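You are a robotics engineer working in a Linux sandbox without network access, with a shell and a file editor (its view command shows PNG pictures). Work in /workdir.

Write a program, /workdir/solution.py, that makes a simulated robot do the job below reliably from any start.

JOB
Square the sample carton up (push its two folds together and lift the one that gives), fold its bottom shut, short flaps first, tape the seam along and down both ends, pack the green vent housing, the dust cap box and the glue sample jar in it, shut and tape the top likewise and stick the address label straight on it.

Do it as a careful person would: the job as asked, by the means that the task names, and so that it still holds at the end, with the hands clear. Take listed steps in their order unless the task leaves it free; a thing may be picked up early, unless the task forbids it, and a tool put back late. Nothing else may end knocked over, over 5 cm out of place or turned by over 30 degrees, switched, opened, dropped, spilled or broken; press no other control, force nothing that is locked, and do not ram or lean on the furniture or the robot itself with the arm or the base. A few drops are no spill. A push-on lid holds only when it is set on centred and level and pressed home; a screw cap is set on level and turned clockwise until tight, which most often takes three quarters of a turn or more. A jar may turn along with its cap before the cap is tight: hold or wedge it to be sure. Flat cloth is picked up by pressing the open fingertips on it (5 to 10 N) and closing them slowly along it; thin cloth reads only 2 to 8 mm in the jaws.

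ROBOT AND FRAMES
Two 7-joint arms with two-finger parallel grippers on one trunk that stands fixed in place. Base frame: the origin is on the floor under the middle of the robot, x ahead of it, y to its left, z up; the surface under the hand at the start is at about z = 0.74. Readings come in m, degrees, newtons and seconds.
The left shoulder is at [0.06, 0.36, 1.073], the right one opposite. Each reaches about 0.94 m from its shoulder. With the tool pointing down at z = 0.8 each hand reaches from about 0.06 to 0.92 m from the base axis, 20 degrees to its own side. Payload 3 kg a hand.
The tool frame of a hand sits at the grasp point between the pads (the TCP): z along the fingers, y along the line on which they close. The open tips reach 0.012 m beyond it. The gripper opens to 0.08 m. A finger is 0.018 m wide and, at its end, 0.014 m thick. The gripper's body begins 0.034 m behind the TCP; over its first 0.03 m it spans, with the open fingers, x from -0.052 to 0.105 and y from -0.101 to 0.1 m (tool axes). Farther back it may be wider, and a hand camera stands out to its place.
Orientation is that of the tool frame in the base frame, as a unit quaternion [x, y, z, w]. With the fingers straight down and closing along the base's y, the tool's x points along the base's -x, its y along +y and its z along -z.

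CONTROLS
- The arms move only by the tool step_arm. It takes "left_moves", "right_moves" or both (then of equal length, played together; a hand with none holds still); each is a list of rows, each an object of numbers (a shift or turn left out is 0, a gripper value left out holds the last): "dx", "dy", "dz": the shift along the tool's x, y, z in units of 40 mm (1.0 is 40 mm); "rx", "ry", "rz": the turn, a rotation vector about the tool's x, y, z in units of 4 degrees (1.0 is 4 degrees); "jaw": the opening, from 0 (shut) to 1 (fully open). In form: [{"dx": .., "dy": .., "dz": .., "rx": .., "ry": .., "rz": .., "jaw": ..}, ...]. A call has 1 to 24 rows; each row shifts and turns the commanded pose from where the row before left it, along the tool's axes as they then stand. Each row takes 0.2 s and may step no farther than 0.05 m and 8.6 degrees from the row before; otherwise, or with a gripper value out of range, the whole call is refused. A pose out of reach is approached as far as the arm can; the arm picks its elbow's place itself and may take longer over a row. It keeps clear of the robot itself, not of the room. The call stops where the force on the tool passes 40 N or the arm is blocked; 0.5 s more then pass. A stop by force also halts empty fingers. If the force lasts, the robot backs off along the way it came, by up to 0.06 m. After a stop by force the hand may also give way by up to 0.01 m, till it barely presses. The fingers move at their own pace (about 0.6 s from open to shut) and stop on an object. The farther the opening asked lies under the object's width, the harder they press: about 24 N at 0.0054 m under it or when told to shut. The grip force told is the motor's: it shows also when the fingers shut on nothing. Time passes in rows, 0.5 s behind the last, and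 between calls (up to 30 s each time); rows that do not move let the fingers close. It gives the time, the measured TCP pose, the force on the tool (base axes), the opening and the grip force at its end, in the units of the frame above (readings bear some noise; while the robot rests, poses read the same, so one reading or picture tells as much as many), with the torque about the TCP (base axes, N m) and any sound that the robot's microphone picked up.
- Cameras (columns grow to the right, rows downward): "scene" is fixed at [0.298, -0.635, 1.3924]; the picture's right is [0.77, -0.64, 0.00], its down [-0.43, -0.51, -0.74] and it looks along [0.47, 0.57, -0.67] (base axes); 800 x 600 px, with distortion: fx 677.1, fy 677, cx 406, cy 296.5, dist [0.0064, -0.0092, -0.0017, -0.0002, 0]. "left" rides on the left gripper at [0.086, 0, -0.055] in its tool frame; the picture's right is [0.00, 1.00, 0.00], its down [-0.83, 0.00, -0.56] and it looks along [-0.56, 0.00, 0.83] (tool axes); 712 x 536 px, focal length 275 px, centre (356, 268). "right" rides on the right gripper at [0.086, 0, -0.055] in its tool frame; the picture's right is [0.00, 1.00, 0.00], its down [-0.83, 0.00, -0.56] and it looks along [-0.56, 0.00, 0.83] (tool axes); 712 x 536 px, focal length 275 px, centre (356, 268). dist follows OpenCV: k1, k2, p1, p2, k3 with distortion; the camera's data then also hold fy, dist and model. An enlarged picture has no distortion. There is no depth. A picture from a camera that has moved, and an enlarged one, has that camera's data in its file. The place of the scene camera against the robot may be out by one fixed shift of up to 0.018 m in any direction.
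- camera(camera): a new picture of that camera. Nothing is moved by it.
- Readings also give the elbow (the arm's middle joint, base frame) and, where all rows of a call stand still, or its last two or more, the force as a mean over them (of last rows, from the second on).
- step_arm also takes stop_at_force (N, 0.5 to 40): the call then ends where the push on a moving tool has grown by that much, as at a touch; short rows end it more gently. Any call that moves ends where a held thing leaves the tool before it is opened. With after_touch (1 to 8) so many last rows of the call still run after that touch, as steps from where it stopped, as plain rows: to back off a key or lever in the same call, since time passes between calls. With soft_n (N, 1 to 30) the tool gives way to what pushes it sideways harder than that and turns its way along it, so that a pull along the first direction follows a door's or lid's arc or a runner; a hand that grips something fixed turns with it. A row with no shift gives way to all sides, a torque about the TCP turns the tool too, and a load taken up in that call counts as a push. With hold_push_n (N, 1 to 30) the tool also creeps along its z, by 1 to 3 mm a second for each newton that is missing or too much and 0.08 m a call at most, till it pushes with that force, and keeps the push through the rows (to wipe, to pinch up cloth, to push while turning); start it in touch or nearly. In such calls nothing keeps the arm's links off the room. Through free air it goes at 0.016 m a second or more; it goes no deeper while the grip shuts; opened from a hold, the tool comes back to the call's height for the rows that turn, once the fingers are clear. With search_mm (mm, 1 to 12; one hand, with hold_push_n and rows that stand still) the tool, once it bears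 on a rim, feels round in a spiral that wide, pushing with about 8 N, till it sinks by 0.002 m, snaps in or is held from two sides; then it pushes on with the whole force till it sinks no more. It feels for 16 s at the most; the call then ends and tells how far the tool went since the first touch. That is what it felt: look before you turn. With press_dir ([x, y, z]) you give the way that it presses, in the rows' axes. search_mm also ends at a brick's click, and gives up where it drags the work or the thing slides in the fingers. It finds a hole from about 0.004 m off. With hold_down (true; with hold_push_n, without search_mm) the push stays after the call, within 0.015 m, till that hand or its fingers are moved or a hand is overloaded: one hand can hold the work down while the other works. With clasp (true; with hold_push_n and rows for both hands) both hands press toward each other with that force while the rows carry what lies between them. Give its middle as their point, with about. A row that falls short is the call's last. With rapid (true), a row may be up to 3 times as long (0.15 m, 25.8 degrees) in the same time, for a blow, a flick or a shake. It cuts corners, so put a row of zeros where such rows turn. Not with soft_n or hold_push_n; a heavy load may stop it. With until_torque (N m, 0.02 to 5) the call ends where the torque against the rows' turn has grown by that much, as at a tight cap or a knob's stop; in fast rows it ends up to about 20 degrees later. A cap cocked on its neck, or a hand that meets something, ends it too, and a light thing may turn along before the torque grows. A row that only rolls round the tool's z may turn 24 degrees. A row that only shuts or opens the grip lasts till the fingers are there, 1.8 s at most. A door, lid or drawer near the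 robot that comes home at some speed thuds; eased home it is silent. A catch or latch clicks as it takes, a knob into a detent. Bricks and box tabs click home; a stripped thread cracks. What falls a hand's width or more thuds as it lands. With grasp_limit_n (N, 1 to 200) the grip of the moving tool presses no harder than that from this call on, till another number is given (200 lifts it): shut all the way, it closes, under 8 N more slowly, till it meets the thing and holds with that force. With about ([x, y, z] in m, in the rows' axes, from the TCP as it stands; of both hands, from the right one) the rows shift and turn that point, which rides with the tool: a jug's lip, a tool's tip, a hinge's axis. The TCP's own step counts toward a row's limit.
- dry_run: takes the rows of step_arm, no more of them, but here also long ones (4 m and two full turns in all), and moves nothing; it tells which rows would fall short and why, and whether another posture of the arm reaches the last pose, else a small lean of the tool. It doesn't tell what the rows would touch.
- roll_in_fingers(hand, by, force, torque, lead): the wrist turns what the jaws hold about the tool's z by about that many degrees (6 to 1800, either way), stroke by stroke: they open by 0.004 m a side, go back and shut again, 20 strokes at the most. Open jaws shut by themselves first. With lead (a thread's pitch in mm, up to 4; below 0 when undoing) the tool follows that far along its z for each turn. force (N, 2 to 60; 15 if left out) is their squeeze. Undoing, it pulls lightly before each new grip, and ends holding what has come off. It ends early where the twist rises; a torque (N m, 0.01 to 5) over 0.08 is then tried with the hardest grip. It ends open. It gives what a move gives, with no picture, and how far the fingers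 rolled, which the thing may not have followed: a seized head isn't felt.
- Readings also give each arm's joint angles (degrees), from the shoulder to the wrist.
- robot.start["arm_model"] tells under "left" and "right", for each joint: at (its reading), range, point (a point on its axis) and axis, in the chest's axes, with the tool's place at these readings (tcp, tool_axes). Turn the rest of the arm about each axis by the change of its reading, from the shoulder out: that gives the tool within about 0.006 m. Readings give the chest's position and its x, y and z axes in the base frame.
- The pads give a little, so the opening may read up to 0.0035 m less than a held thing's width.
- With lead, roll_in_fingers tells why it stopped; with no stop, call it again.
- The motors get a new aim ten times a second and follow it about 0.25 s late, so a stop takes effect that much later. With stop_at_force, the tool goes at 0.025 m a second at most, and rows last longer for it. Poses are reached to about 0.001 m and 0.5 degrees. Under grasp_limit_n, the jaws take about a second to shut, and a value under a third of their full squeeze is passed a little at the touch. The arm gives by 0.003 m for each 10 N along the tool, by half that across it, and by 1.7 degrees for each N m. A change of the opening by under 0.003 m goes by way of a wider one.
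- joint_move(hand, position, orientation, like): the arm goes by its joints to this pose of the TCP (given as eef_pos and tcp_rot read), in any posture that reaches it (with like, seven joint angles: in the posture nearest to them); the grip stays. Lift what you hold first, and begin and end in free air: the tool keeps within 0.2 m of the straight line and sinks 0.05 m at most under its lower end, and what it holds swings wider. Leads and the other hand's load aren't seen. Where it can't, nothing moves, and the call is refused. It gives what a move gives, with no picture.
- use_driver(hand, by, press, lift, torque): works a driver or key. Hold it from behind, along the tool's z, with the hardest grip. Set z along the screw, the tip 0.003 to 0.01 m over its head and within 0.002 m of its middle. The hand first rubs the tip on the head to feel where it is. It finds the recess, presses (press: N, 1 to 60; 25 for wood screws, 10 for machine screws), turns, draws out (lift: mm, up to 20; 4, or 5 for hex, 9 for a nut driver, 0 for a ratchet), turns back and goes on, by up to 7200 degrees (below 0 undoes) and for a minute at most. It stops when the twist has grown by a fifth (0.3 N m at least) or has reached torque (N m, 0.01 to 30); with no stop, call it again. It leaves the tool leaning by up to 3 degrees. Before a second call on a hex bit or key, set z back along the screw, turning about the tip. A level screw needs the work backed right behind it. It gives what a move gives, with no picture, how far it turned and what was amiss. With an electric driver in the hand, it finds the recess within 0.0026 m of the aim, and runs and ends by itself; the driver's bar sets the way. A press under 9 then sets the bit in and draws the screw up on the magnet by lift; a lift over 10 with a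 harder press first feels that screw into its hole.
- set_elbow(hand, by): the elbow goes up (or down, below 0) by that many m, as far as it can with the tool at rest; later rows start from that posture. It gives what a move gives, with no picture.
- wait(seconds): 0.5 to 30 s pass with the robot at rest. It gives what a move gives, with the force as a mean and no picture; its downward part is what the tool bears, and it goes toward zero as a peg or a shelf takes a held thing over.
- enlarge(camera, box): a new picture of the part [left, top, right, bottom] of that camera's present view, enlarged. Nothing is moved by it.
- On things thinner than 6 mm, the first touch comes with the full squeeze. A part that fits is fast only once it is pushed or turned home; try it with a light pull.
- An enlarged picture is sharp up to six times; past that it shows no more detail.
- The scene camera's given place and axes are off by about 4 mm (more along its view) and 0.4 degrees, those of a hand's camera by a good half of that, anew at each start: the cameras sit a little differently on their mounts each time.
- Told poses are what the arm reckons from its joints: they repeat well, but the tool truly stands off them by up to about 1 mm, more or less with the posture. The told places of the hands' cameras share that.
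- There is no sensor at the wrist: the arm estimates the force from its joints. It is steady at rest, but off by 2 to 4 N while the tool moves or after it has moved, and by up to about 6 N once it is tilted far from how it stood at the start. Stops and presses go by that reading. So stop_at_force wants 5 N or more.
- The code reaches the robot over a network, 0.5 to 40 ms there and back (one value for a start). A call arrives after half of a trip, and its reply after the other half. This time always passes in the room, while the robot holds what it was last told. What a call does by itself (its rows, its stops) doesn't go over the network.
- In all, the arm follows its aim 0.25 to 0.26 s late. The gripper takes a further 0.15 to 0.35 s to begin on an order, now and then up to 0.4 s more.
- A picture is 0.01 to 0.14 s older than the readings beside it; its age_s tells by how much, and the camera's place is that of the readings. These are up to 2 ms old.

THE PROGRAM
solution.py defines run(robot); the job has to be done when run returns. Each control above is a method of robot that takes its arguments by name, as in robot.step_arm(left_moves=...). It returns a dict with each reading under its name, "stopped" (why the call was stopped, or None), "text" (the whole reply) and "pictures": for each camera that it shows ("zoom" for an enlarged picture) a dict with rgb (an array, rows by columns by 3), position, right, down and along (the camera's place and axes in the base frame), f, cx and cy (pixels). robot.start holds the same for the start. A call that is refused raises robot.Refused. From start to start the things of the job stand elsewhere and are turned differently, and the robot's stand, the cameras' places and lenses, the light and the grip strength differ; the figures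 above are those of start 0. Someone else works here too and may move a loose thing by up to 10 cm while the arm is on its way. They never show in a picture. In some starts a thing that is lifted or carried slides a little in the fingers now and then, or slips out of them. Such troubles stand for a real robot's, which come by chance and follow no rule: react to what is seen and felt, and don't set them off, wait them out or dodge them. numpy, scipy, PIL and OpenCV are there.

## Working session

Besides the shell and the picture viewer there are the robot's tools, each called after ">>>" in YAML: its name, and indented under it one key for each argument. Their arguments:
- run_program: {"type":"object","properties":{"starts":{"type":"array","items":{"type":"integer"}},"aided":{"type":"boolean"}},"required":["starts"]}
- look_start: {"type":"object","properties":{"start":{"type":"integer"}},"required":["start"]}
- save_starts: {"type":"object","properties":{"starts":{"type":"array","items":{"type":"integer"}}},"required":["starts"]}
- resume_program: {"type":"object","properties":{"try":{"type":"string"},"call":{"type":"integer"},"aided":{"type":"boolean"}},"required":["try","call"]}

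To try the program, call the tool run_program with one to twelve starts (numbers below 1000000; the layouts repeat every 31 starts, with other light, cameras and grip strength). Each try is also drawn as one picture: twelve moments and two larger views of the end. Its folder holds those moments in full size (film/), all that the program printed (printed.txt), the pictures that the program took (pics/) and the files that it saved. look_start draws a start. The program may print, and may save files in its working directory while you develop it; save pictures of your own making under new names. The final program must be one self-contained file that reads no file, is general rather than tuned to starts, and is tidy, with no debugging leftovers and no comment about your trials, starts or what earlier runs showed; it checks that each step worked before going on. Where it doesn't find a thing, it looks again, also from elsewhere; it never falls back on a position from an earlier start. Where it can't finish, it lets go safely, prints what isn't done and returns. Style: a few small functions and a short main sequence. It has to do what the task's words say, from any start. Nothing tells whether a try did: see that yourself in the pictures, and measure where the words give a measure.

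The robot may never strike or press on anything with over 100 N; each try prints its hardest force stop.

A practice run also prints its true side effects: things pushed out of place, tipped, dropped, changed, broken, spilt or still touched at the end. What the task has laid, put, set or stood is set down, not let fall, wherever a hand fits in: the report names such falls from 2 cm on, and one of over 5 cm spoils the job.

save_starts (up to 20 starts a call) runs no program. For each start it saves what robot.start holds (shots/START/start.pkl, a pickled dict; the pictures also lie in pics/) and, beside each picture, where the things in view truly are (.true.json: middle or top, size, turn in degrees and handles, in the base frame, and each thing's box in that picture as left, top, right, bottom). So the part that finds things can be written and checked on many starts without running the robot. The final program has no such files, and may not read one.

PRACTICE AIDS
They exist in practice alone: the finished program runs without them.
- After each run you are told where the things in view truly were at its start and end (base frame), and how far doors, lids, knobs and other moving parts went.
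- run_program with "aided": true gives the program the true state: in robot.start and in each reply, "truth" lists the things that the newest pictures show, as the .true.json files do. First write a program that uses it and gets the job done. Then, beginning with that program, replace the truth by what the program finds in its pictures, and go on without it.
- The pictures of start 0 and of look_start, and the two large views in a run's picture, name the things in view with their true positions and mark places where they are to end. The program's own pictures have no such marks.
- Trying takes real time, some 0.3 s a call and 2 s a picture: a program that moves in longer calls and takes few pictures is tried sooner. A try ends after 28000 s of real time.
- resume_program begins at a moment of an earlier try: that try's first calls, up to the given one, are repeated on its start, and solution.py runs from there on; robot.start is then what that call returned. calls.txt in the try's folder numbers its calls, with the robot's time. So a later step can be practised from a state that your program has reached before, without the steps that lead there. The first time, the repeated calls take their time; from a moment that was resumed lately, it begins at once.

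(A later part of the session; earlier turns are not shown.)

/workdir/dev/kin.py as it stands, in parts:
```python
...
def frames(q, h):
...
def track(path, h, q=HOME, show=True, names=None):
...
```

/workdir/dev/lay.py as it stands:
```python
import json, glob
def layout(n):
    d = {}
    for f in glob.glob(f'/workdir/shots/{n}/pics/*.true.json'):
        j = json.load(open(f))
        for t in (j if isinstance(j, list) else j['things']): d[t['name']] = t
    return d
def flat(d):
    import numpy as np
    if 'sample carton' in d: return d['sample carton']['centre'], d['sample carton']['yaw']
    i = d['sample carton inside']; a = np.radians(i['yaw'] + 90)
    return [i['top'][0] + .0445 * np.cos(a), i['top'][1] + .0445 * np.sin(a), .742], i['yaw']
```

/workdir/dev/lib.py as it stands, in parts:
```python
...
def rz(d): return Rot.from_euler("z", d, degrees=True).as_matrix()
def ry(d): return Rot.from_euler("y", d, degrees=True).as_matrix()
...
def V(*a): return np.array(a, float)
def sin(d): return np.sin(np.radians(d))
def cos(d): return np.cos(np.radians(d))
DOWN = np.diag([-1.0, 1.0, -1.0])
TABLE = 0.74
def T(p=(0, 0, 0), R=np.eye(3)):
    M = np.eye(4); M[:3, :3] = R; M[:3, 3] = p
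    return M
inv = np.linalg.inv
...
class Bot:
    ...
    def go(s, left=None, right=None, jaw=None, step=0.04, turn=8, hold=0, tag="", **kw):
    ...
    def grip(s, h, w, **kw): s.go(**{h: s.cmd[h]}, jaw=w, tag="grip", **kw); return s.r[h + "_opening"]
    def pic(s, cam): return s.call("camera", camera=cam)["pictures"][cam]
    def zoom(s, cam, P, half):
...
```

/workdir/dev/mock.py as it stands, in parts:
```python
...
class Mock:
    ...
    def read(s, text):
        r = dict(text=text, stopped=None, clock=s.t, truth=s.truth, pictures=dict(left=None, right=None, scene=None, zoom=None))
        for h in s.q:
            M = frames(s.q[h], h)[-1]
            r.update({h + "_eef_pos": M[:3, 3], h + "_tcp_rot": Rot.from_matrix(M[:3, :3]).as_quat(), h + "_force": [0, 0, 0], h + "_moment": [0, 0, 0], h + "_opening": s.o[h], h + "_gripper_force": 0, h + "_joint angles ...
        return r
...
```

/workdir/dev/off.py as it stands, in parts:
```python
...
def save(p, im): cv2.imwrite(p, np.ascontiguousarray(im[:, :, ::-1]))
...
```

>>> resume_program:
  try: "037_start17"
  call: 163
  aided: true

```text
start 17: the program ran to its end; ended at 277 s after 21 calls; force stops 0; side effects: lab label is still touched; picture: runs/044_start17/film.png
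truly, at the start (base frame, m): sample carton middle [0.687, -0.195, 0.742], turned -98.0 degrees; green vent housing middle [0.57, 0.078, 0.755], turned -88.0 degrees; sample carton inside top [0.643, -0.189, 0.823], turned -98.0 degrees; dust cap box middle [0.677, 0.145, 0.758], turned -1.0 degrees; glue sample jar middle [0.888, -0.111, 0.762], turned -27.0 degrees; address label middle [0.89, 0.084, 0.815], turned -110.0 degrees; sample carton back bottom flap middle [0.574, -0.341, 0.751], turned to 0.0 degrees (shut 90.0, open 0.0); sample carton right bottom flap middle [0.573, -0.381, 0.745], turned to -0.0 degrees (shut 90.0, open 0.0); sample carton back wall middle [0.665, -0.353, 0.751], turned to 178.0 degrees (shut 90.0, open 0.0); sample carton right wall middle [0.659, -0.393, 0.745], turned to 2.0 degrees (shut 90.0, open 0.0); sample carton front bottom flap middle [0.597, -0.182, 0.742], turned to 0.0 degrees (shut 90.0, open 0.0); sample carton left bottom flap middle [0.606, -0.143, 0.748], turned to 0.0 degrees (shut 90.0, open 0.0); sample carton back top flap middle [0.755, -0.366, 0.751], turned to 0.0 degrees (shut 90.0, open 0.0); sample carton right top flap middle [0.746, -0.405, 0.745], turned to -0.0 degrees (shut 90.0, open 0.0); sample carton left wall middle [0.693, -0.155, 0.748], turned to 2.0 degrees (shut 90.0, open 0.0); sample carton front top flap middle [0.778, -0.208, 0.742], turned to 0.0 degrees (shut 90.0, open 0.0)
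truly, at the end (base frame, m): sample carton middle [0.631, -0.224, 0.871], turned -8.0 degrees; green vent housing middle [0.57, 0.078, 0.755], turned -88.0 degrees; sample carton inside top [0.643, -0.143, 0.916], turned -8.0 degrees; dust cap box middle [0.678, 0.14, 0.758], turned -2.0 degrees; glue sample jar middle [0.888, -0.111, 0.762], turned -27.0 degrees; address label middle [0.683, -0.109, 0.954], turned -101.0 degrees; sample carton back bottom flap middle [0.652, -0.102, 0.922], turned to 90.5 degrees (shut 90.0, open 0.0); sample carton front bottom flap middle [0.637, -0.183, 0.922], turned to 90.4 degrees (shut 90.0, open 0.0); sample carton left bottom flap middle [0.564, -0.132, 0.916], turned to 93.5 degrees (shut 90.0, open 0.0); sample carton right bottom flap middle [0.725, -0.154, 0.914], turned to 96.4 degrees (shut 90.0, open 0.0); sample carton back wall middle [0.657, -0.062, 0.871], turned to 91.2 degrees (shut 90.0, open 0.0); sample carton left wall middle [0.524, -0.126, 0.871], turned to 88.8 degrees (shut 90.0, open 0.0); sample carton front top flap middle [0.631, -0.223, 0.78], turned to 0.6 degrees (shut 90.0, open 0.0); sample carton right wall middle [0.765, -0.16, 0.871], turned to 88.8 degrees (shut 90.0, open 0.0); sample carton back top flap middle [0.657, -0.062, 0.78], turned to 0.1 degrees (shut 90.0, open 0.0); sample carton left top flap middle [0.524, -0.126, 0.784], turned to -0.0 degrees (shut 90.0, open 0.0)
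truly, parts that move: sample carton back bottom flap turns from 90 (shut) to 0 (open) degrees: 0 at the start, 0 to 90.6 on the way, 90.5 at the end; sample carton right bottom flap turns from 90 (shut) to 0 (open) degrees: -0 at the start, -0 to 96.6 on the way, 96.4 at the end; sample carton back wall turns from 90 (shut) to 0 (open) degrees: 178 at the start, 91.2 to 178 on the way, 91.2 at the end; sample carton right wall turns from 90 (shut) to 0 (open) degrees: 2 at the start, 2 to 88.8 on the way, 88.8 at the end; sample carton front bottom flap turns from 90 (shut) to 0 (open) degrees: 0 at the start, 0 to 90.4 on the way, 90.4 at the end; sample carton left bottom flap turns from 90 (shut) to 0 (open) degrees: 0 at the start, 0 to 94 on the way, 93.5 at the end; sample carton back top flap turns from 90 (shut) to 0 (open) degrees: 0 at the start, 0 to 0.6 on the way, 0.1 at the end; sample carton right top flap turns from 90 (shut) to 0 (open) degrees: -0 at the start, -0 to -0 on the way, -0 at the end
```

```bash
cd /workdir && ./pr 200; ./mo 4 400 -8
```

```text
runs/044_start17
#2 249s l [803 113 831] e[-2 -2 1] a1.0 F[1 1 6] o0.04 q[ 37 63 -34 89 -36 -31 -33]
#2 249s r [ 633 -281 944] e[-1 1 0] a0.5 F[ 0 -2 -3] o0.0398 q[ -65 31 68 130 45 27 -112]
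#3 251s l [841 101 822] e[-2 0 -1] a0.6 F[0 2 4] o0.04 q[ 28 67 -26 75 -42 -24 -32]
#4 253s l [845 98 834] e[-3 -1 1] a0.3 F[-3 5 7] o0.0003 q[ 27 66 -24 74 -44 -22 -31]
#5 258s l [889 84 922] e[-1 0 -1] a0.4 F[0 0 0] o0.0003 q[ -2 63 31 64 -48 23 -67]
#6 260s l [ 688 -121 1044] e[0 0 0] a0.7 F[1 2 3] o0.0003 q[ 15 34 27 91 -63 25 -28]
 L [(array([0.0241, 0.0003, 0.078 ]), -111.0, 56, [0.956, 1.047])]
#8 262s l [ 687 -122 1012] e[-1 -1 1] a0.8 F[1 0 3] o0.0003 q[ 16 36 24 91 -67 22 -24]
 L [(array([ 0.0245, -0.0006, 0.045 ]), -111.0, 55, [0.924, 1.015])]
#10 264s l [ 670 -115 986] e[-1 -1 2] a0.4 F[0 1 2] o0.0003 q[ 18 35 20 95 -73 19 -15]
 L [(array([0.0188, 0.0004, 0.032 ]), -111.0, 35, [0.923, 0.989])]
#12 267s l [ 661 -111 954] e[-1 0 1] a0.4 F[1 0 3] o0.0003 q[ 12 40 31 93 -53 31 -37]
 L [(array([0.0102, 0.0003, 0.016 ]), -111.0, 1, [0.923, 0.957])]
#14 268s grip l [ 661 -111 954] e[-1 0 1] a0.4 F[1 1 3] o0.0202 q[ 12 40 31 93 -53 31 -37]
 L [(array([ 0.0061, -0.0002, 0.014 ]), -111.0, 2, [0.923, 0.953])]
#16 270s l [ 656 -110 965] e[0 0 2] a0.4 F[1 0 0] o0.0202 q[ 11 38 32 95 -52 31 -38]
 L [(array([0.0004, 0.0009, 0.019 ]), -110.0, 28, [0.923, 0.964])]
#18 273s l [ 642 -104 991] e[0 0 1] a0.4 F[0 1 2] o0.0202 q[ 8 34 36 98 -51 33 -38]
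 L [(array([-0.0168, 0.0093, 0.031 ]), -101.0, 33, [0.923, 0.987])]
 L [(array([-0.0158, 0.0096, 0.03 ]), -101.0, 33, [0.923, 0.986])]
```

View /workdir/v/m.jpg

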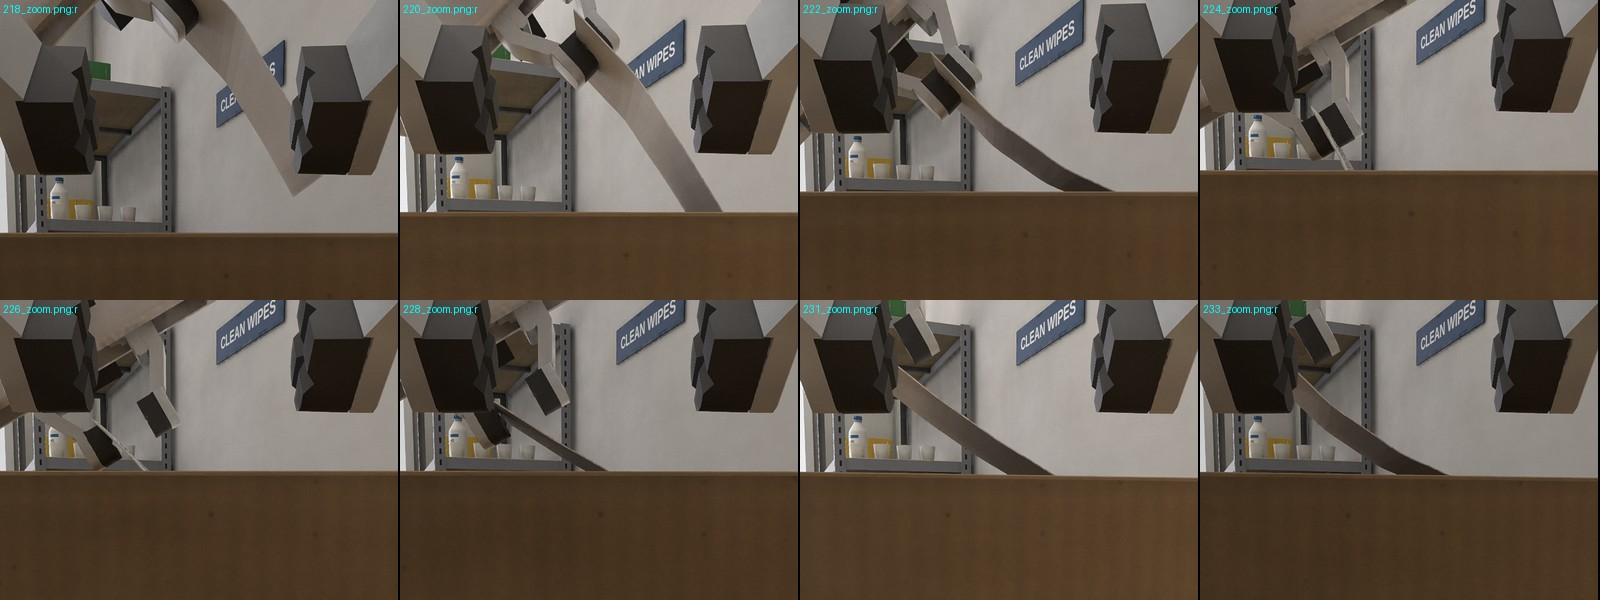

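```bash
cd /workdir && cat > dev/e2.py <<'EOF'

def tab(L, x, z=0, t=35):
    # label frame: x from the free end toward the feeder; jaws close nearly vertically
    return L @ T([x, 0, z], ry(-(90 - t)) @ rz(-90) @ DOWN)

def run(robot):
    b = Bot(robot)
    b.pic("scene")
    B = T([.68, -.161, TABLE], rz(69))
    K = B @ T([.04, 0, .184], rz(-90))
    def st(): print("   L", [((inv(K) @ np.r_[t["centre"], 1])[:3], t["yaw"], t["tilt"], t["foot_top_z"]) for n, t in b.fresh.items() if "address" in n])
    def see(x=0, z=.02, k=.1): b.pic("left"); st()
    dab = lambda x, z, t=32: K @ T([x, 0, z], ry(t) @ rz(180) @ DOWN) @ T([-.008, 0, -.011])
    b.go(right=[T([.62, -.36, 1.03], rz(90) @ DOWN), T([.8, -.27, 1.03], rz(150) @ DOWN), dab(.07, .04), dab(.045, .01)], jaw=.03); see()
    b.go(right=dab(.045, -.006), step=.004, hold=4); see()
    b.grip("left", .02); see()
    b.go(left=b.cmd["left"] @ T([0, 0, -.012]), step=.003, hold=1); see()
    b.go(left=T(K[:3, :3] @ V(-.02, 0, 0)) @ b.cmd["left"], step=.003, hold=1); see()
    b.go(left=T(K[:3, :3] @ V(-.02, 0, 0)) @ b.cmd["left"], step=.003, hold=1); see()
    b.go(left=T(K[:3, :3] @ V(-.04, 0, .03)) @ b.cmd["left"], step=.01, hold=1); see()
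    b.go(right=dab(.045, .015), step=.01); see()
    for x in (.003, -.035):
        b.go(right=dab(x, .015)); b.go(right=dab(x, -.006), step=.004, hold=4); b.go(right=dab(x, .015), step=.01); see()
    b.go(right=dab(.06, .06)); b.pic("right"); b.zoom("scene", K[:3, 3], .15)
EOF
./mk dev/fo.py dev/e2.py; tail -12 runs/044_start17/calls.txt | head -5
```

```text
173 264.3 s step_arm
174 264.4 s enlarge
175 266.7 s step_arm
176 266.7 s enlarge
177 267.9 s step_arm
```

>>> resume_program:
  try: "044_start17"
  call: 175
  aided: true

```text
start 17: the program ran to its end; ended at 271 s after 2 calls; force stops 0; side effects: lab label is still touched; picture: runs/045_start17/film.png
truly, at the start (base frame, m): sample carton middle [0.687, -0.195, 0.742], turned -98.0 degrees; green vent housing middle [0.57, 0.078, 0.755], turned -88.0 degrees; sample carton inside top [0.643, -0.189, 0.823], turned -98.0 degrees; dust cap box middle [0.677, 0.145, 0.758], turned -1.0 degrees; glue sample jar middle [0.888, -0.111, 0.762], turned -27.0 degrees; address label middle [0.89, 0.084, 0.815], turned -110.0 degrees; sample carton back bottom flap middle [0.574, -0.341, 0.751], turned to 0.0 degrees (shut 90.0, open 0.0); sample carton right bottom flap middle [0.573, -0.381, 0.745], turned to -0.0 degrees (shut 90.0, open 0.0); sample carton back wall middle [0.665, -0.353, 0.751], turned to 178.0 degrees (shut 90.0, open 0.0); sample carton right wall middle [0.659, -0.393, 0.745], turned to 2.0 degrees (shut 90.0, open 0.0); sample carton front bottom flap middle [0.597, -0.182, 0.742], turned to 0.0 degrees (shut 90.0, open 0.0); sample carton left bottom flap middle [0.606, -0.143, 0.748], turned to 0.0 degrees (shut 90.0, open 0.0); sample carton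 back top flap middle [0.755, -0.366, 0.751], turned to 0.0 degrees (shut 90.0, open 0.0); sample carton right top flap middle [0.746, -0.405, 0.745], turned to -0.0 degrees (shut 90.0, open 0.0); sample carton left wall middle [0.693, -0.155, 0.748], turned to 2.0 degrees (shut 90.0, open 0.0); sample carton front top flap middle [0.778, -0.208, 0.742], turned to 0.0 degrees (shut 90.0, open 0.0)
truly, at the end (base frame, m): sample carton middle [0.646, -0.237, 0.872], turned -21.0 degrees; green vent housing middle [0.57, 0.078, 0.755], turned -88.0 degrees; sample carton inside top [0.675, -0.161, 0.917], turned -21.0 degrees; dust cap box middle [0.678, 0.14, 0.758], turned -2.0 degrees; glue sample jar middle [0.888, -0.111, 0.762], turned -27.0 degrees; address label middle [0.704, -0.127, 0.941], turned -111.0 degrees; sample carton back bottom flap middle [0.692, -0.123, 0.922], turned to 90.5 degrees (shut 90.0, open 0.0); sample carton left bottom flap middle [0.6, -0.133, 0.916], turned to 93.8 degrees (shut 90.0, open 0.0); sample carton right bottom flap middle [0.753, -0.189, 0.914], turned to 96.4 degrees (shut 90.0, open 0.0); sample carton front bottom flap middle [0.66, -0.199, 0.923], turned to 90.4 degrees (shut 90.0, open 0.0); sample carton back wall middle [0.706, -0.085, 0.871], turned to 91.2 degrees (shut 90.0, open 0.0); sample carton right wall middle [0.79, -0.204, 0.872], turned to 88.8 degrees (shut 90.0, open 0.0); sample carton left wall middle [0.562, -0.119, 0.872], turned to 88.8 degrees (shut 90.0, open 0.0); sample carton back top flap middle [0.706, -0.086, 0.78], turned to -0.1 degrees (shut 90.0, open 0.0); sample carton left top flap middle [0.562, -0.119, 0.785], turned to -0.0 degrees (shut 90.0, open 0.0); sample carton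 front top flap middle [0.646, -0.238, 0.781], turned to 0.6 degrees (shut 90.0, open 0.0)
truly, parts that move: sample carton back bottom flap turns from 90 (shut) to 0 (open) degrees: 0 at the start, 0 to 90.6 on the way, 90.5 at the end; sample carton right bottom flap turns from 90 (shut) to 0 (open) degrees: -0 at the start, -0 to 96.6 on the way, 96.4 at the end; sample carton back wall turns from 90 (shut) to 0 (open) degrees: 178 at the start, 91.2 to 178 on the way, 91.2 at the end; sample carton right wall turns from 90 (shut) to 0 (open) degrees: 2 at the start, 2 to 88.8 on the way, 88.8 at the end; sample carton front bottom flap turns from 90 (shut) to 0 (open) degrees: 0 at the start, 0 to 90.4 on the way, 90.4 at the end; sample carton left bottom flap turns from 90 (shut) to 0 (open) degrees: 0 at the start, 0 to 94 on the way, 93.8 at the end; sample carton back top flap turns from 90 (shut) to 0 (open) degrees: 0 at the start, -0.1 to 0.6 on the way, -0.1 at the end; sample carton right top flap turns from 90 (shut) to 0 (open) degrees: -0 at the start, -0 to -0 on the way, -0 at the end
```

```bash
cd /workdir && ./pr 200; ./mo 4 400 -12
```

```text
runs/045_start17
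#2 271s r [ 774 -196 999] e[ 39 -56 51] a13.0 F[ 0 2 -2] o0.03 q[ -3 67 45 29 -27 106 -136] right hand out of reach, approached as far as the arm can: row 19 (row 19: the arm is stretched
run(robot)
 ~~~~^^^^^^^
 File "solution.py", line 253, in run
 b.go(right=[T([.62, -.36, 1.03], rz(90) @ DOWN), T([.8, -.27, 1.03], rz(150) @ DOWN), dab(.07, .04), dab(.045, .01)], jaw=.03); see()
 ~~~~^^^^^^^^^^^^^^^^^^^^^^^^^^^^^^^^^^^^^^^^^^^^^^^^^^^^^^^^^^^^^^^^^^^^^^^^^^^^^^^^^^^^^^^^^^^^^^^^^^^^^^^^^^^^^^^^^^^^^^^^^^
 File "solution.py", line 76, in go
 if "out of reach" in r["text"]: raise RuntimeError(r["text"][r["text"].index("out of reach"):][:500])
 ^^^^^^^^^^^^^^^^^^^^^^^^^^^^^^^^^^^^^^^^^^^^^^^^^^^^^^^^^^^^^^^^^^^^^
RuntimeError: out of reach, approached as far as the arm can: row 19 (row 19: the arm is stretched; short by 0.025 m and 6.0 degrees)
right joints allow a turn about the tools z of: [260.0, -70.0]
chest position: [-0.0001, 0.0001, 1.0731]
chest axes: [[1.0, 0.0, 0.0], [0.0, 1.0, -0.0002], [0.0, 0.0002, 1.0]]
```

View /workdir/v/m.jpg

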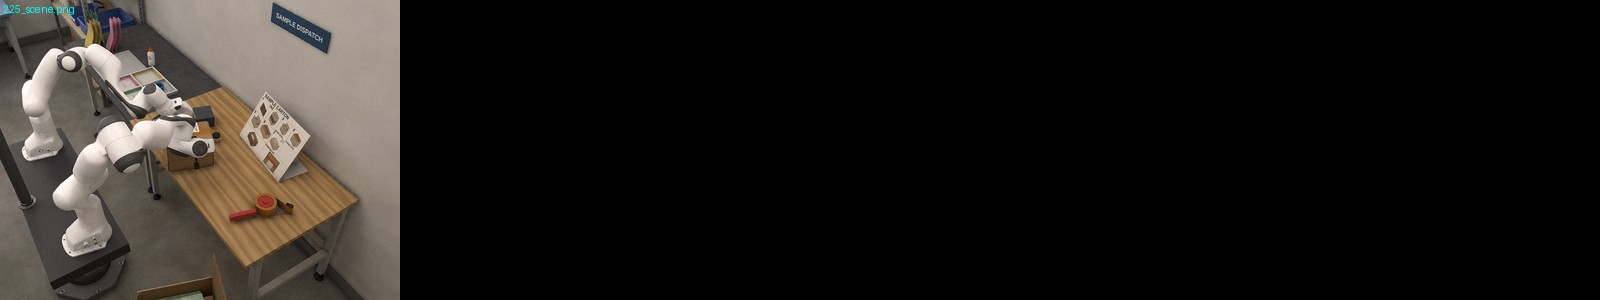

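```bash
cd /workdir && cat > dev/col.py <<'EOF'
# rough collision shapes of arm and hand
def hand_boxes(w):
    f = [((-.01, s * w / 2, -.012), (.01, s * (w / 2 + .015), .012)) for s in (1, -1)] + [((-.011, s * w / 2, -.034), (.011, s * (w / 2 + .025), -.012)) for s in (1, -1)]
    return dict(fing=f, bar=[((-.02, -.102, -.06), (.02, .102, -.034)), ((-.026, -.1, -.095), (.026, .1, -.06))],
                cam=[((.072, -.017, -.082), (.107, .017, -.043)), ((.02, -.008, -.085), (.08, .008, -.06))], blk=[((-.052, -.015, -.078), (-.02, .015, -.042))])
def surf(lo, hi, d=.012):
    lo, hi = np.minimum(lo, hi), np.maximum(lo, hi)
    g = np.stack(np.meshgrid(*[np.linspace(a, b, int((b - a) / d) + 2) for a, b in zip(lo, hi)]), -1).reshape(-1, 3)
    return g[((g == lo) | (g == hi)).any(1)]
def sdf(P, M, lo, hi):
    lo, hi = np.minimum(lo, hi), np.maximum(lo, hi)
    q = abs((P - M[:3, 3]) @ M[:3, :3] - (lo + hi) / 2) - (hi - lo) / 2
    return np.linalg.norm(np.maximum(q, 0), axis=1) + np.minimum(q.max(1), 0)
_pc = {}
def parts(q, h, w):
    F = frames(q, h); M = F[-1]; k = round(w, 3)
    if k not in _pc: _pc[k] = {n: np.vstack([surf(*b) for b in bs]) for n, bs in hand_boxes(k).items()}
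    out = {n: (P @ M[:3, :3].T + M[:3, 3], 0) for n, P in _pc[k].items()}
    seg = lambda A, a, b, n=6: np.linspace(a, b, n) @ A[:3, :3].T + A[:3, 3]
    ring = np.array([[.044 * cos(a), .044 * sin(a), z] for a in range(0, 360, 20) for z in (-.105, -.125)])
    out["flange"] = (ring @ M[:3, :3].T + M[:3, 3], 0)
    out["l7"] = (seg(M, V(0, 0, -.145), V(0, 0, -.245)), .044)
    out["l6"] = (seg(F[5], V(0, 0, -.06), V(0, 0, .01)), .052)
    out["l5"] = (seg(F[4], V(0, 0, -.384), V(0, 0, -.2), 8), .056)
    out["l5b"] = (seg(F[4], V(0, .08 if h == "right" else -.08, -.2), V(0, .08 if h == "right" else -.08, 0), 8), .035)
    return out
def between(qa, wa, qb, wb):
    A, Bp = parts(qa, "left", wa), parts(qb, "right", wb); best = (9, "")
    for P, q, h, w, f in ((A, qb, "right", wb, "{}-{}"), (Bp, qa, "left", wa, "{1}-{0}")):
        M = frames(q, h)[-1]
        for n, (pts, r) in P.items():
            if np.linalg.norm(pts - M[:3, 3], axis=1).min() > .25: continue
            for m, bs in hand_boxes(w).items():
                best = min(best, (min(sdf(pts, M, *b).min() for b in bs) - r, f.format(n, m)))
    for n, (p, r) in A.items():
        for m, (p2, r2) in Bp.items():
            if (r or n == "flange") and (r2 or m == "flange"): best = min(best, (np.linalg.norm(p[:, None] - p2, axis=2).min() - r - r2, f"{n}-{m}"))
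    return best
def against(q, h, w, obst, skip=()):
    best = (9, "")
    for n, (pts, r) in parts(q, h, w).items():
        for m, box in obst.items():
            if n == "fing" and m.startswith(tuple(skip) or "?"): continue
            best = min(best, (sdf(pts, *box).min() - r, f"{h[0]}.{n}-{m}"))
    return best
EOF
cat > /tmp/t.py <<'EOF'
exec(open('/workdir/dev/off.py').read()); exec(open('/workdir/dev/col.py').read())
def tab(L, x, z=0, t=35): return L @ T([x, 0, z], ry(-(90 - t)) @ rz(-90) @ DOWN)
for B,top in ((T([.68, -.161, TABLE], rz(69)),.184),(T([.645, -.16, TABLE], rz(70)),.105)):
  K = B @ T([.04, 0, top], rz(-90)); ob = dict(box=(B, V(-.083,-.123,0), V(.083,.123,top)))
  for p in (55,60):
    ql,w,m = track([tab(K,-.007,.12,45), tab(K,-.019-.031*cos(p),.031*sin(p)+.002,p)],'left',show=False)
    print('p',p,against(ql,'left',0,ob), w, m)
    res=[]
    for az in (-90,-70,-50,-30):   # direction in which the top of the hand leans
      for t in (25,35,45):
        for spin in range(-180,180,30):
            M = K @ T([.04,-.005,0], rz(az) @ ry(t) @ rz(spin) @ DOWN) @ T([0,0,-.018])
            psi=(70-90+az+spin+180)%360-180
            q,w,m = track([T([.66,-.3,1.0],rz(70)@DOWN),T([0,0,.05])@M,M],'right',show=False)
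            if w>.003 or m<5: continue
            res.append((min(between(ql,.02,q,0)[0],against(q,'right',0,ob,['box'])[0]+.008),az,t,spin,round(m),between(ql,.02,q,0),against(q,'right',0,ob,['box'])))
    for r in sorted(res)[::-1][:4]: print(r[1:5], [(round(x[0]*1000),x[1]) for x in r[5:]])
EOF
time python3 /tmp/t.py
```

```text
p 55 (np.float64(0.008218159750138917), 'l.bar-box') 3.124968369384891e-12 51.18906766722132
(-30, 45, -30, 16) [(18, 'bar-cam'), (4, 'r.bar-box')]
(-30, 35, -30, 32) [(12, 'bar-cam'), (14, 'r.bar-box')]
(-50, 35, -30, 25) [(12, 'bar-bar'), (13, 'r.bar-box')]
(-50, 35, -150, 55) [(12, 'bar-blk'), (3, 'r.bar-box')]
p 60 (np.float64(0.010954482671900856), 'l.fing-box') 3.124968369384891e-12 51.18906766722132
(-30, 45, -30, 16) [(10, 'bar-cam'), (4, 'r.bar-box')]
(-50, 45, -30, 29) [(17, 'blk-bar'), (1, 'r.bar-box')]
(-50, 35, -30, 25) [(7, 'blk-bar'), (13, 'r.bar-box')]
(-30, 35, -180, 36) [(7, 'bar-blk'), (2, 'r.cam-box')]
p 55 (np.float64(0.008218159750222396), 'l.bar-box') 9.604620000197131e-11 45.25393513278357
(-30, 45, -30, 38) [(18, 'bar-cam'), (4, 'r.bar-box')]
(-30, 35, -30, 42) [(12, 'bar-cam'), (14, 'r.bar-box')]
(-50, 35, -30, 32) [(12, 'bar-bar'), (13, 'r.bar-box')]
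(-50, 35, -150, 54) [(12, 'bar-blk'), (3, 'r.bar-box')]
p 60 (np.float64(0.01095448267190121), 'l.fing-box') 9.604620000197131e-11 45.25393513278357
(-30, 45, -30, 38) [(10, 'bar-cam'), (4, 'r.bar-box')]
(-50, 45, -30, 37) [(17, 'blk-bar'), (1, 'r.bar-box')]
(-50, 35, -30, 32) [(7, 'blk-bar'), (13, 'r.bar-box')]
(-30, 35, -180, 49) [(7, 'bar-blk'), (2, 'r.cam-box')]
real	0m17.210s
user	0m17.231s
sys	0m0.080s
```

```bash
cd /workdir && python3 - <<'EOF'
s=open('dev/e2.py').read()
s=s.replace("dab = lambda x, z, t=32: K @ T([x, 0, z], ry(t) @ rz(180) @ DOWN) @ T([-.008, 0, -.011])","dab = lambda x, z: K @ T([x, -.014, z + .007], rz(-50) @ ry(35) @ rz(-150) @ DOWN) @ T([0, 0, -.012])")
s=s.replace("T([.8, -.27, 1.03], rz(150) @ DOWN), dab(.07, .04), dab(.045, .01)], jaw=.03","T([0, -.08, .04]) @ dab(.045, .01), dab(.045, .01)], jaw=0")
s=s.replace("b.go(right=dab(.06, .06))","b.go(right=dab(.0, .06), jaw=.08)")
open('dev/e2.py','w').write(s)
EOF
./mk dev/fo.py dev/e2.py
```

```text
(no output)
```

>>> resume_program:
  try: "044_start17"
  call: 175
  aided: true

```text
start 17: the program ran to its end; ended at 294 s after 29 calls; force stops 0; side effects: none; picture: runs/046_start17/film.png
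truly, at the start (base frame, m): sample carton middle [0.687, -0.195, 0.742], turned -98.0 degrees; green vent housing middle [0.57, 0.078, 0.755], turned -88.0 degrees; sample carton inside top [0.643, -0.189, 0.823], turned -98.0 degrees; dust cap box middle [0.677, 0.145, 0.758], turned -1.0 degrees; glue sample jar middle [0.888, -0.111, 0.762], turned -27.0 degrees; address label middle [0.89, 0.084, 0.815], turned -110.0 degrees; sample carton back bottom flap middle [0.574, -0.341, 0.751], turned to 0.0 degrees (shut 90.0, open 0.0); sample carton right bottom flap middle [0.573, -0.381, 0.745], turned to -0.0 degrees (shut 90.0, open 0.0); sample carton back wall middle [0.665, -0.353, 0.751], turned to 178.0 degrees (shut 90.0, open 0.0); sample carton right wall middle [0.659, -0.393, 0.745], turned to 2.0 degrees (shut 90.0, open 0.0); sample carton front bottom flap middle [0.597, -0.182, 0.742], turned to 0.0 degrees (shut 90.0, open 0.0); sample carton left bottom flap middle [0.606, -0.143, 0.748], turned to 0.0 degrees (shut 90.0, open 0.0); sample carton back top flap middle [0.755, -0.366, 0.751], turned to 0.0 degrees (shut 90.0, open 0.0); sample carton right top flap middle [0.746, -0.405, 0.745], turned to -0.0 degrees (shut 90.0, open 0.0); sample carton left wall middle [0.693, -0.155, 0.748], turned to 2.0 degrees (shut 90.0, open 0.0); sample carton front top flap middle [0.778, -0.208, 0.742], turned to 0.0 degrees (shut 90.0, open 0.0)
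truly, at the end (base frame, m): sample carton middle [0.646, -0.237, 0.871], turned -20.0 degrees; green vent housing middle [0.57, 0.078, 0.755], turned -88.0 degrees; sample carton inside top [0.674, -0.16, 0.916], turned -20.0 degrees; dust cap box middle [0.678, 0.14, 0.758], turned -2.0 degrees; glue sample jar middle [0.888, -0.111, 0.762], turned -27.0 degrees; address label middle [0.695, -0.122, 0.924], turned -111.0 degrees; sample carton back bottom flap middle [0.691, -0.122, 0.922], turned to 90.6 degrees (shut 90.0, open 0.0); sample carton left bottom flap middle [0.599, -0.133, 0.916], turned to 93.7 degrees (shut 90.0, open 0.0); sample carton front bottom flap middle [0.66, -0.198, 0.922], turned to 90.4 degrees (shut 90.0, open 0.0); sample carton right bottom flap middle [0.752, -0.188, 0.914], turned to 96.4 degrees (shut 90.0, open 0.0); sample carton left wall middle [0.561, -0.118, 0.871], turned to 88.8 degrees (shut 90.0, open 0.0); sample carton back wall middle [0.705, -0.084, 0.871], turned to 91.2 degrees (shut 90.0, open 0.0); sample carton right wall middle [0.79, -0.202, 0.871], turned to 88.8 degrees (shut 90.0, open 0.0); sample carton left top flap middle [0.561, -0.118, 0.784], turned to -0.0 degrees (shut 90.0, open 0.0); sample carton back top flap middle [0.705, -0.085, 0.78], turned to 1.0 degrees (shut 90.0, open 0.0); sample carton front top flap middle [0.646, -0.237, 0.78], turned to 0.0 degrees (shut 90.0, open 0.0)
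truly, parts that move: sample carton back bottom flap turns from 90 (shut) to 0 (open) degrees: 0 at the start, 0 to 90.6 on the way, 90.6 at the end; sample carton right bottom flap turns from 90 (shut) to 0 (open) degrees: -0 at the start, -0 to 96.5 on the way, 96.4 at the end; sample carton back wall turns from 90 (shut) to 0 (open) degrees: 178 at the start, 91.2 to 178 on the way, 91.2 at the end; sample carton right wall turns from 90 (shut) to 0 (open) degrees: 2 at the start, 2 to 88.8 on the way, 88.8 at the end; sample carton front bottom flap turns from 90 (shut) to 0 (open) degrees: 0 at the start, 0 to 90.4 on the way, 90.4 at the end; sample carton left bottom flap turns from 90 (shut) to 0 (open) degrees: 0 at the start, 0 to 93.9 on the way, 93.7 at the end; sample carton back top flap turns from 90 (shut) to 0 (open) degrees: 0 at the start, -0.3 to 1 on the way, 1 at the end; sample carton right top flap turns from 90 (shut) to 0 (open) degrees: -0 at the start, -0 to -0 on the way, -0 at the end
```

```bash
cd /workdir && ./pr 150; ./mo 4 400 -12
```

```text
runs/046_start17
#2 271s r [ 734 -160 951] e[ 0 -1 0] a0.3 F[ 1 0 -1] o0.0 q[ -30 54 55 84 -7 64 -124]
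 L [(array([0.0102, 0.0003, 0.016 ]), -111.0, 0, [0.923, 0.957])]
#4 273s r [ 734 -159 941] e[0 0 6] a0.3 F[-6 -2 12] o0.0 q[ -30 54 54 84 -8 62 -124]
 L [(array([0.0099, 0.0013, 0.016 ]), -111.0, 0, [0.923, 0.957])]
#6 274s grip l [ 661 -112 954] e[ 0 -1 1] a0.2 F[0 1 2] o0.0202 q[ 12 40 31 93 -53 31 -38]
 L [(array([0.0035, 0.001 , 0.016 ]), -111.0, 18, [0.923, 0.957])]
#8 276s l [ 655 -110 965] e[ 0 -1 1] a0.2 F[1 2 1] o0.0202 q[ 11 38 32 95 -52 32 -38]
 L [(array([0.0045, 0.0014, 0.016 ]), -111.0, 18, [0.923, 0.958])]
#10 278s l [ 637 -102 965] e[0 0 1] a0.2 F[1 0 0] o0.0202 q[ 9 35 33 99 -54 30 -35]
 L [(array([0.0004, 0.0009, 0. ]), -111.0, 1, [0.923, 0.924])]
#12 280s l [618 -95 965] e[0 0 1] a0.2 F[2 1 1] o0.0202 q[ 9 32 34 104 -54 29 -33]
 L [(array([0.0004, 0.0009, 0. ]), -111.0, 1, [0.923, 0.924])]
#14 282s l [581 -81 995] e[0 0 1] a0.2 F[-1 -1 2] o0.0202 q[ 5 23 37 113 -50 28 -34]
 L [(array([0.0004, 0.0009, 0. ]), -111.0, 1, [0.923, 0.924])]
#16 283s r [ 733 -159 956] e[0 0 0] a0.3 F[ 1 -1 -2] o0.0 q[ -31 53 55 84 -7 64 -124]
 L [(array([-0.0005, 0.0005, 0. ]), -111.0, 1, [0.923, 0.924])]
#18 284s r [ 694 -145 956] e[ 0 -1 0] a0.4 F[ 0 0 -2] o0.0 q[ -35 48 58 96 -5 58 -123]
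#19 287s r [ 694 -144 941] e[0 0 6] a0.4 F[-4 -1 11] o0.0 q[ -34 49 57 96 -6 57 -123]
#20 288s r [ 694 -145 956] e[0 0 0] a0.4 F[-1 0 -1] o0.0 q[ -35 48 58 96 -5 58 -123]
 L [(array([0.0004, 0.0009, 0. ]), -111.0, 1, [0.923, 0.924])]
#22 289s r [ 658 -131 956] e[-1 0 0] a0.4 F[-1 -2 -1] o0.0 q[ -39 44 61 104 -4 53 -122]
#23 291s r [ 658 -130 940] e[0 1 6] a0.4 F[-4 0 11] o0.0 q[ -38 46 60 105 -4 52 -122]
#24 292s r [ 658 -130 956] e[-1 1 0] a0.4 F[ 1 -1 -2] o0.0 q[ -38 44 61 104 -4 53 -122]
 L [(array([0. , 0.0018, 0. ]), -111.0, 1, [0.923, 0.924])]
#26 294s r [ 690 -142 1001] e[-1 1 1] a0.5 F[ 0 0 -1] o0.0798 q[ -37 44 61 95 -3 61 -122]
```

View /workdir/v/m.jpg

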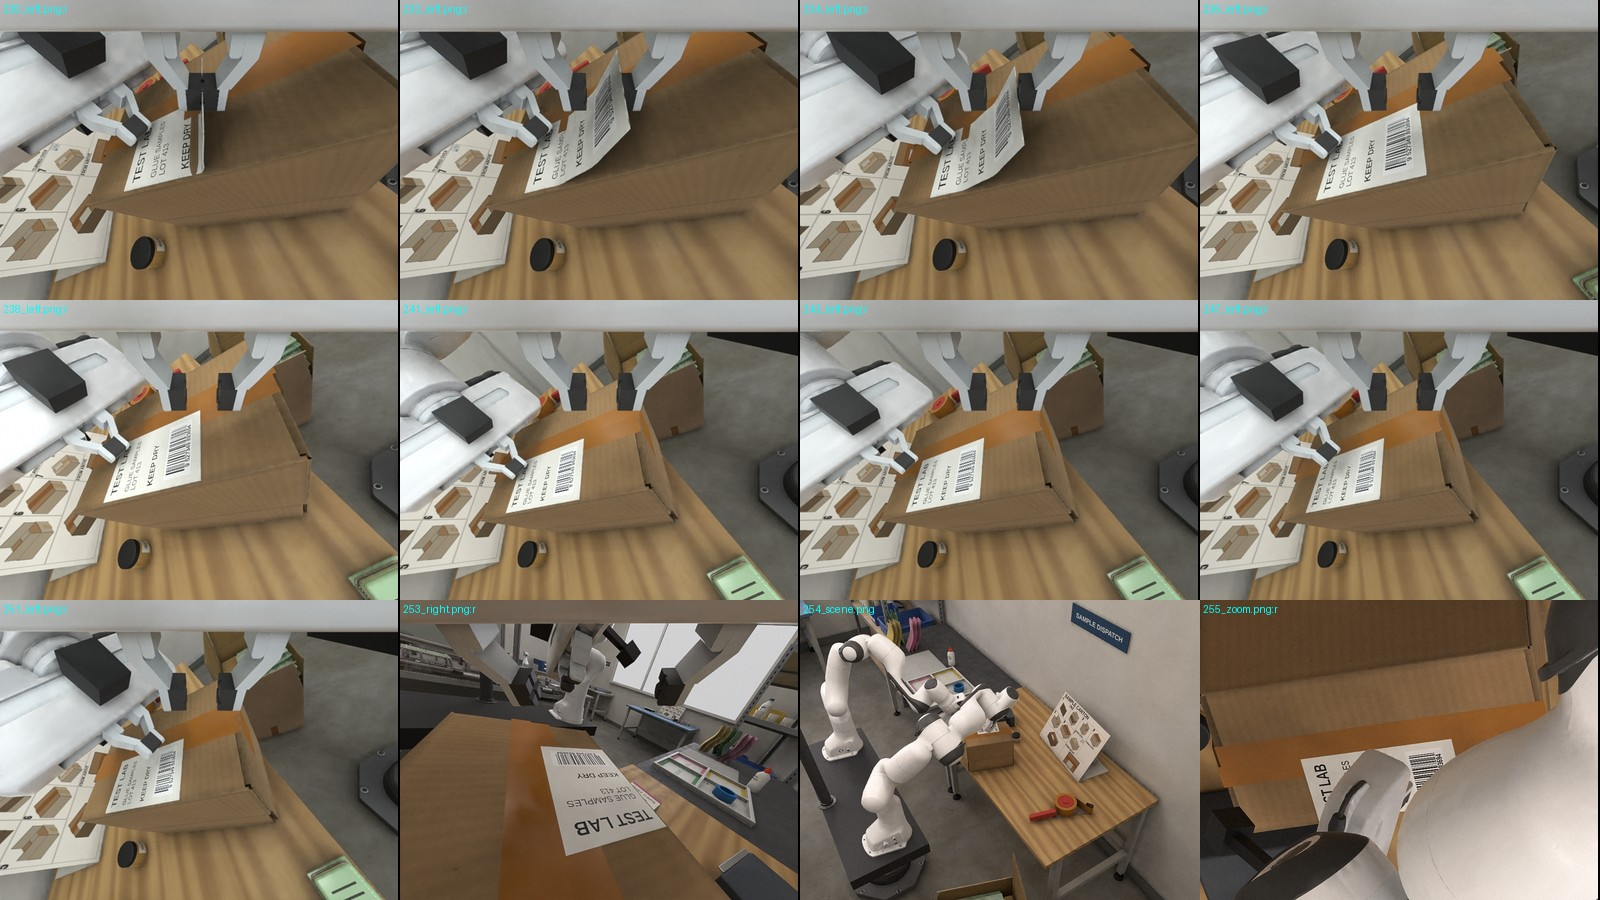

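```bash
cd /workdir && cp dev/e2.py dev/label_ok.py && cat > /tmp/p.py <<'EOF'
exec(open('/workdir/dev/off.py').read()); exec(open('/workdir/dev/lay.py').read())
ims=[]
S=330
for n in range(31):
    d=layout(n); im=np.full((int(.55*S),int(1.2*S),3),255,np.uint8)
    px=lambda p:(int((.45-p[1])*S),int((1.03-p[0])*S))
    def rect(c,yaw,x0,x1,y0,y1,col):
        P=[np.array(c)[:2]+rz(yaw)[:2,:2]@V(x,y) for x,y in((x0,y0),(x1,y0),(x1,y1),(x0,y1))]
        cv2.fillPoly(im,[np.array([px(p) for p in P])],col)
    c,y=flat(d); rect(c,y+90,-.13,.13,-.28,.12,(200,170,130))
    l=d.get('address label')
    if l: rect(l['centre'],l['yaw']+90,-.033,.085,-.06,.06,(60,60,60)); rect(l['centre'],l['yaw']+90,-.057,.057,-.038,.038,(200,200,255))
    for k,col in(('green vent housing',(0,180,0)),('dust cap box',(220,0,150)),('glue sample jar',(0,0,0)),('red tape gun',(255,80,0))):
        if k in d: t=d[k]; a,b=t['size'][0]/2,t['size'][1]/2; rect(t['centre'],t['yaw'],-a,a,-b,b,col) if 'jar' not in k else cv2.circle(im,px(t['centre']),int(.0235*S),col,-1)
    cv2.line(im,px((.54,.45)),px((.54,-.75)),(0,0,255)); cv2.line(im,px((.5,0)),px((1,0)),(180,180,180))
    cv2.circle(im,px((.06,.36)),int(.79*S),(120,120,255)); cv2.circle(im,px((.06,-.36)),int(.79*S),(255,160,160))
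    cv2.putText(im,str(n),(3,14),0,.5,(255,0,0)); cv2.rectangle(im,(0,0),(im.shape[1]-1,im.shape[0]-1),(0,0,0)); ims.append(im)
ims.append(ims[0]*0)
save('/workdir/v/m.png',np.vstack([np.hstack(ims[i:i+4]) for i in range(0,32,4)]))
EOF
python3 /tmp/p.py
```

```text
(no output)
```

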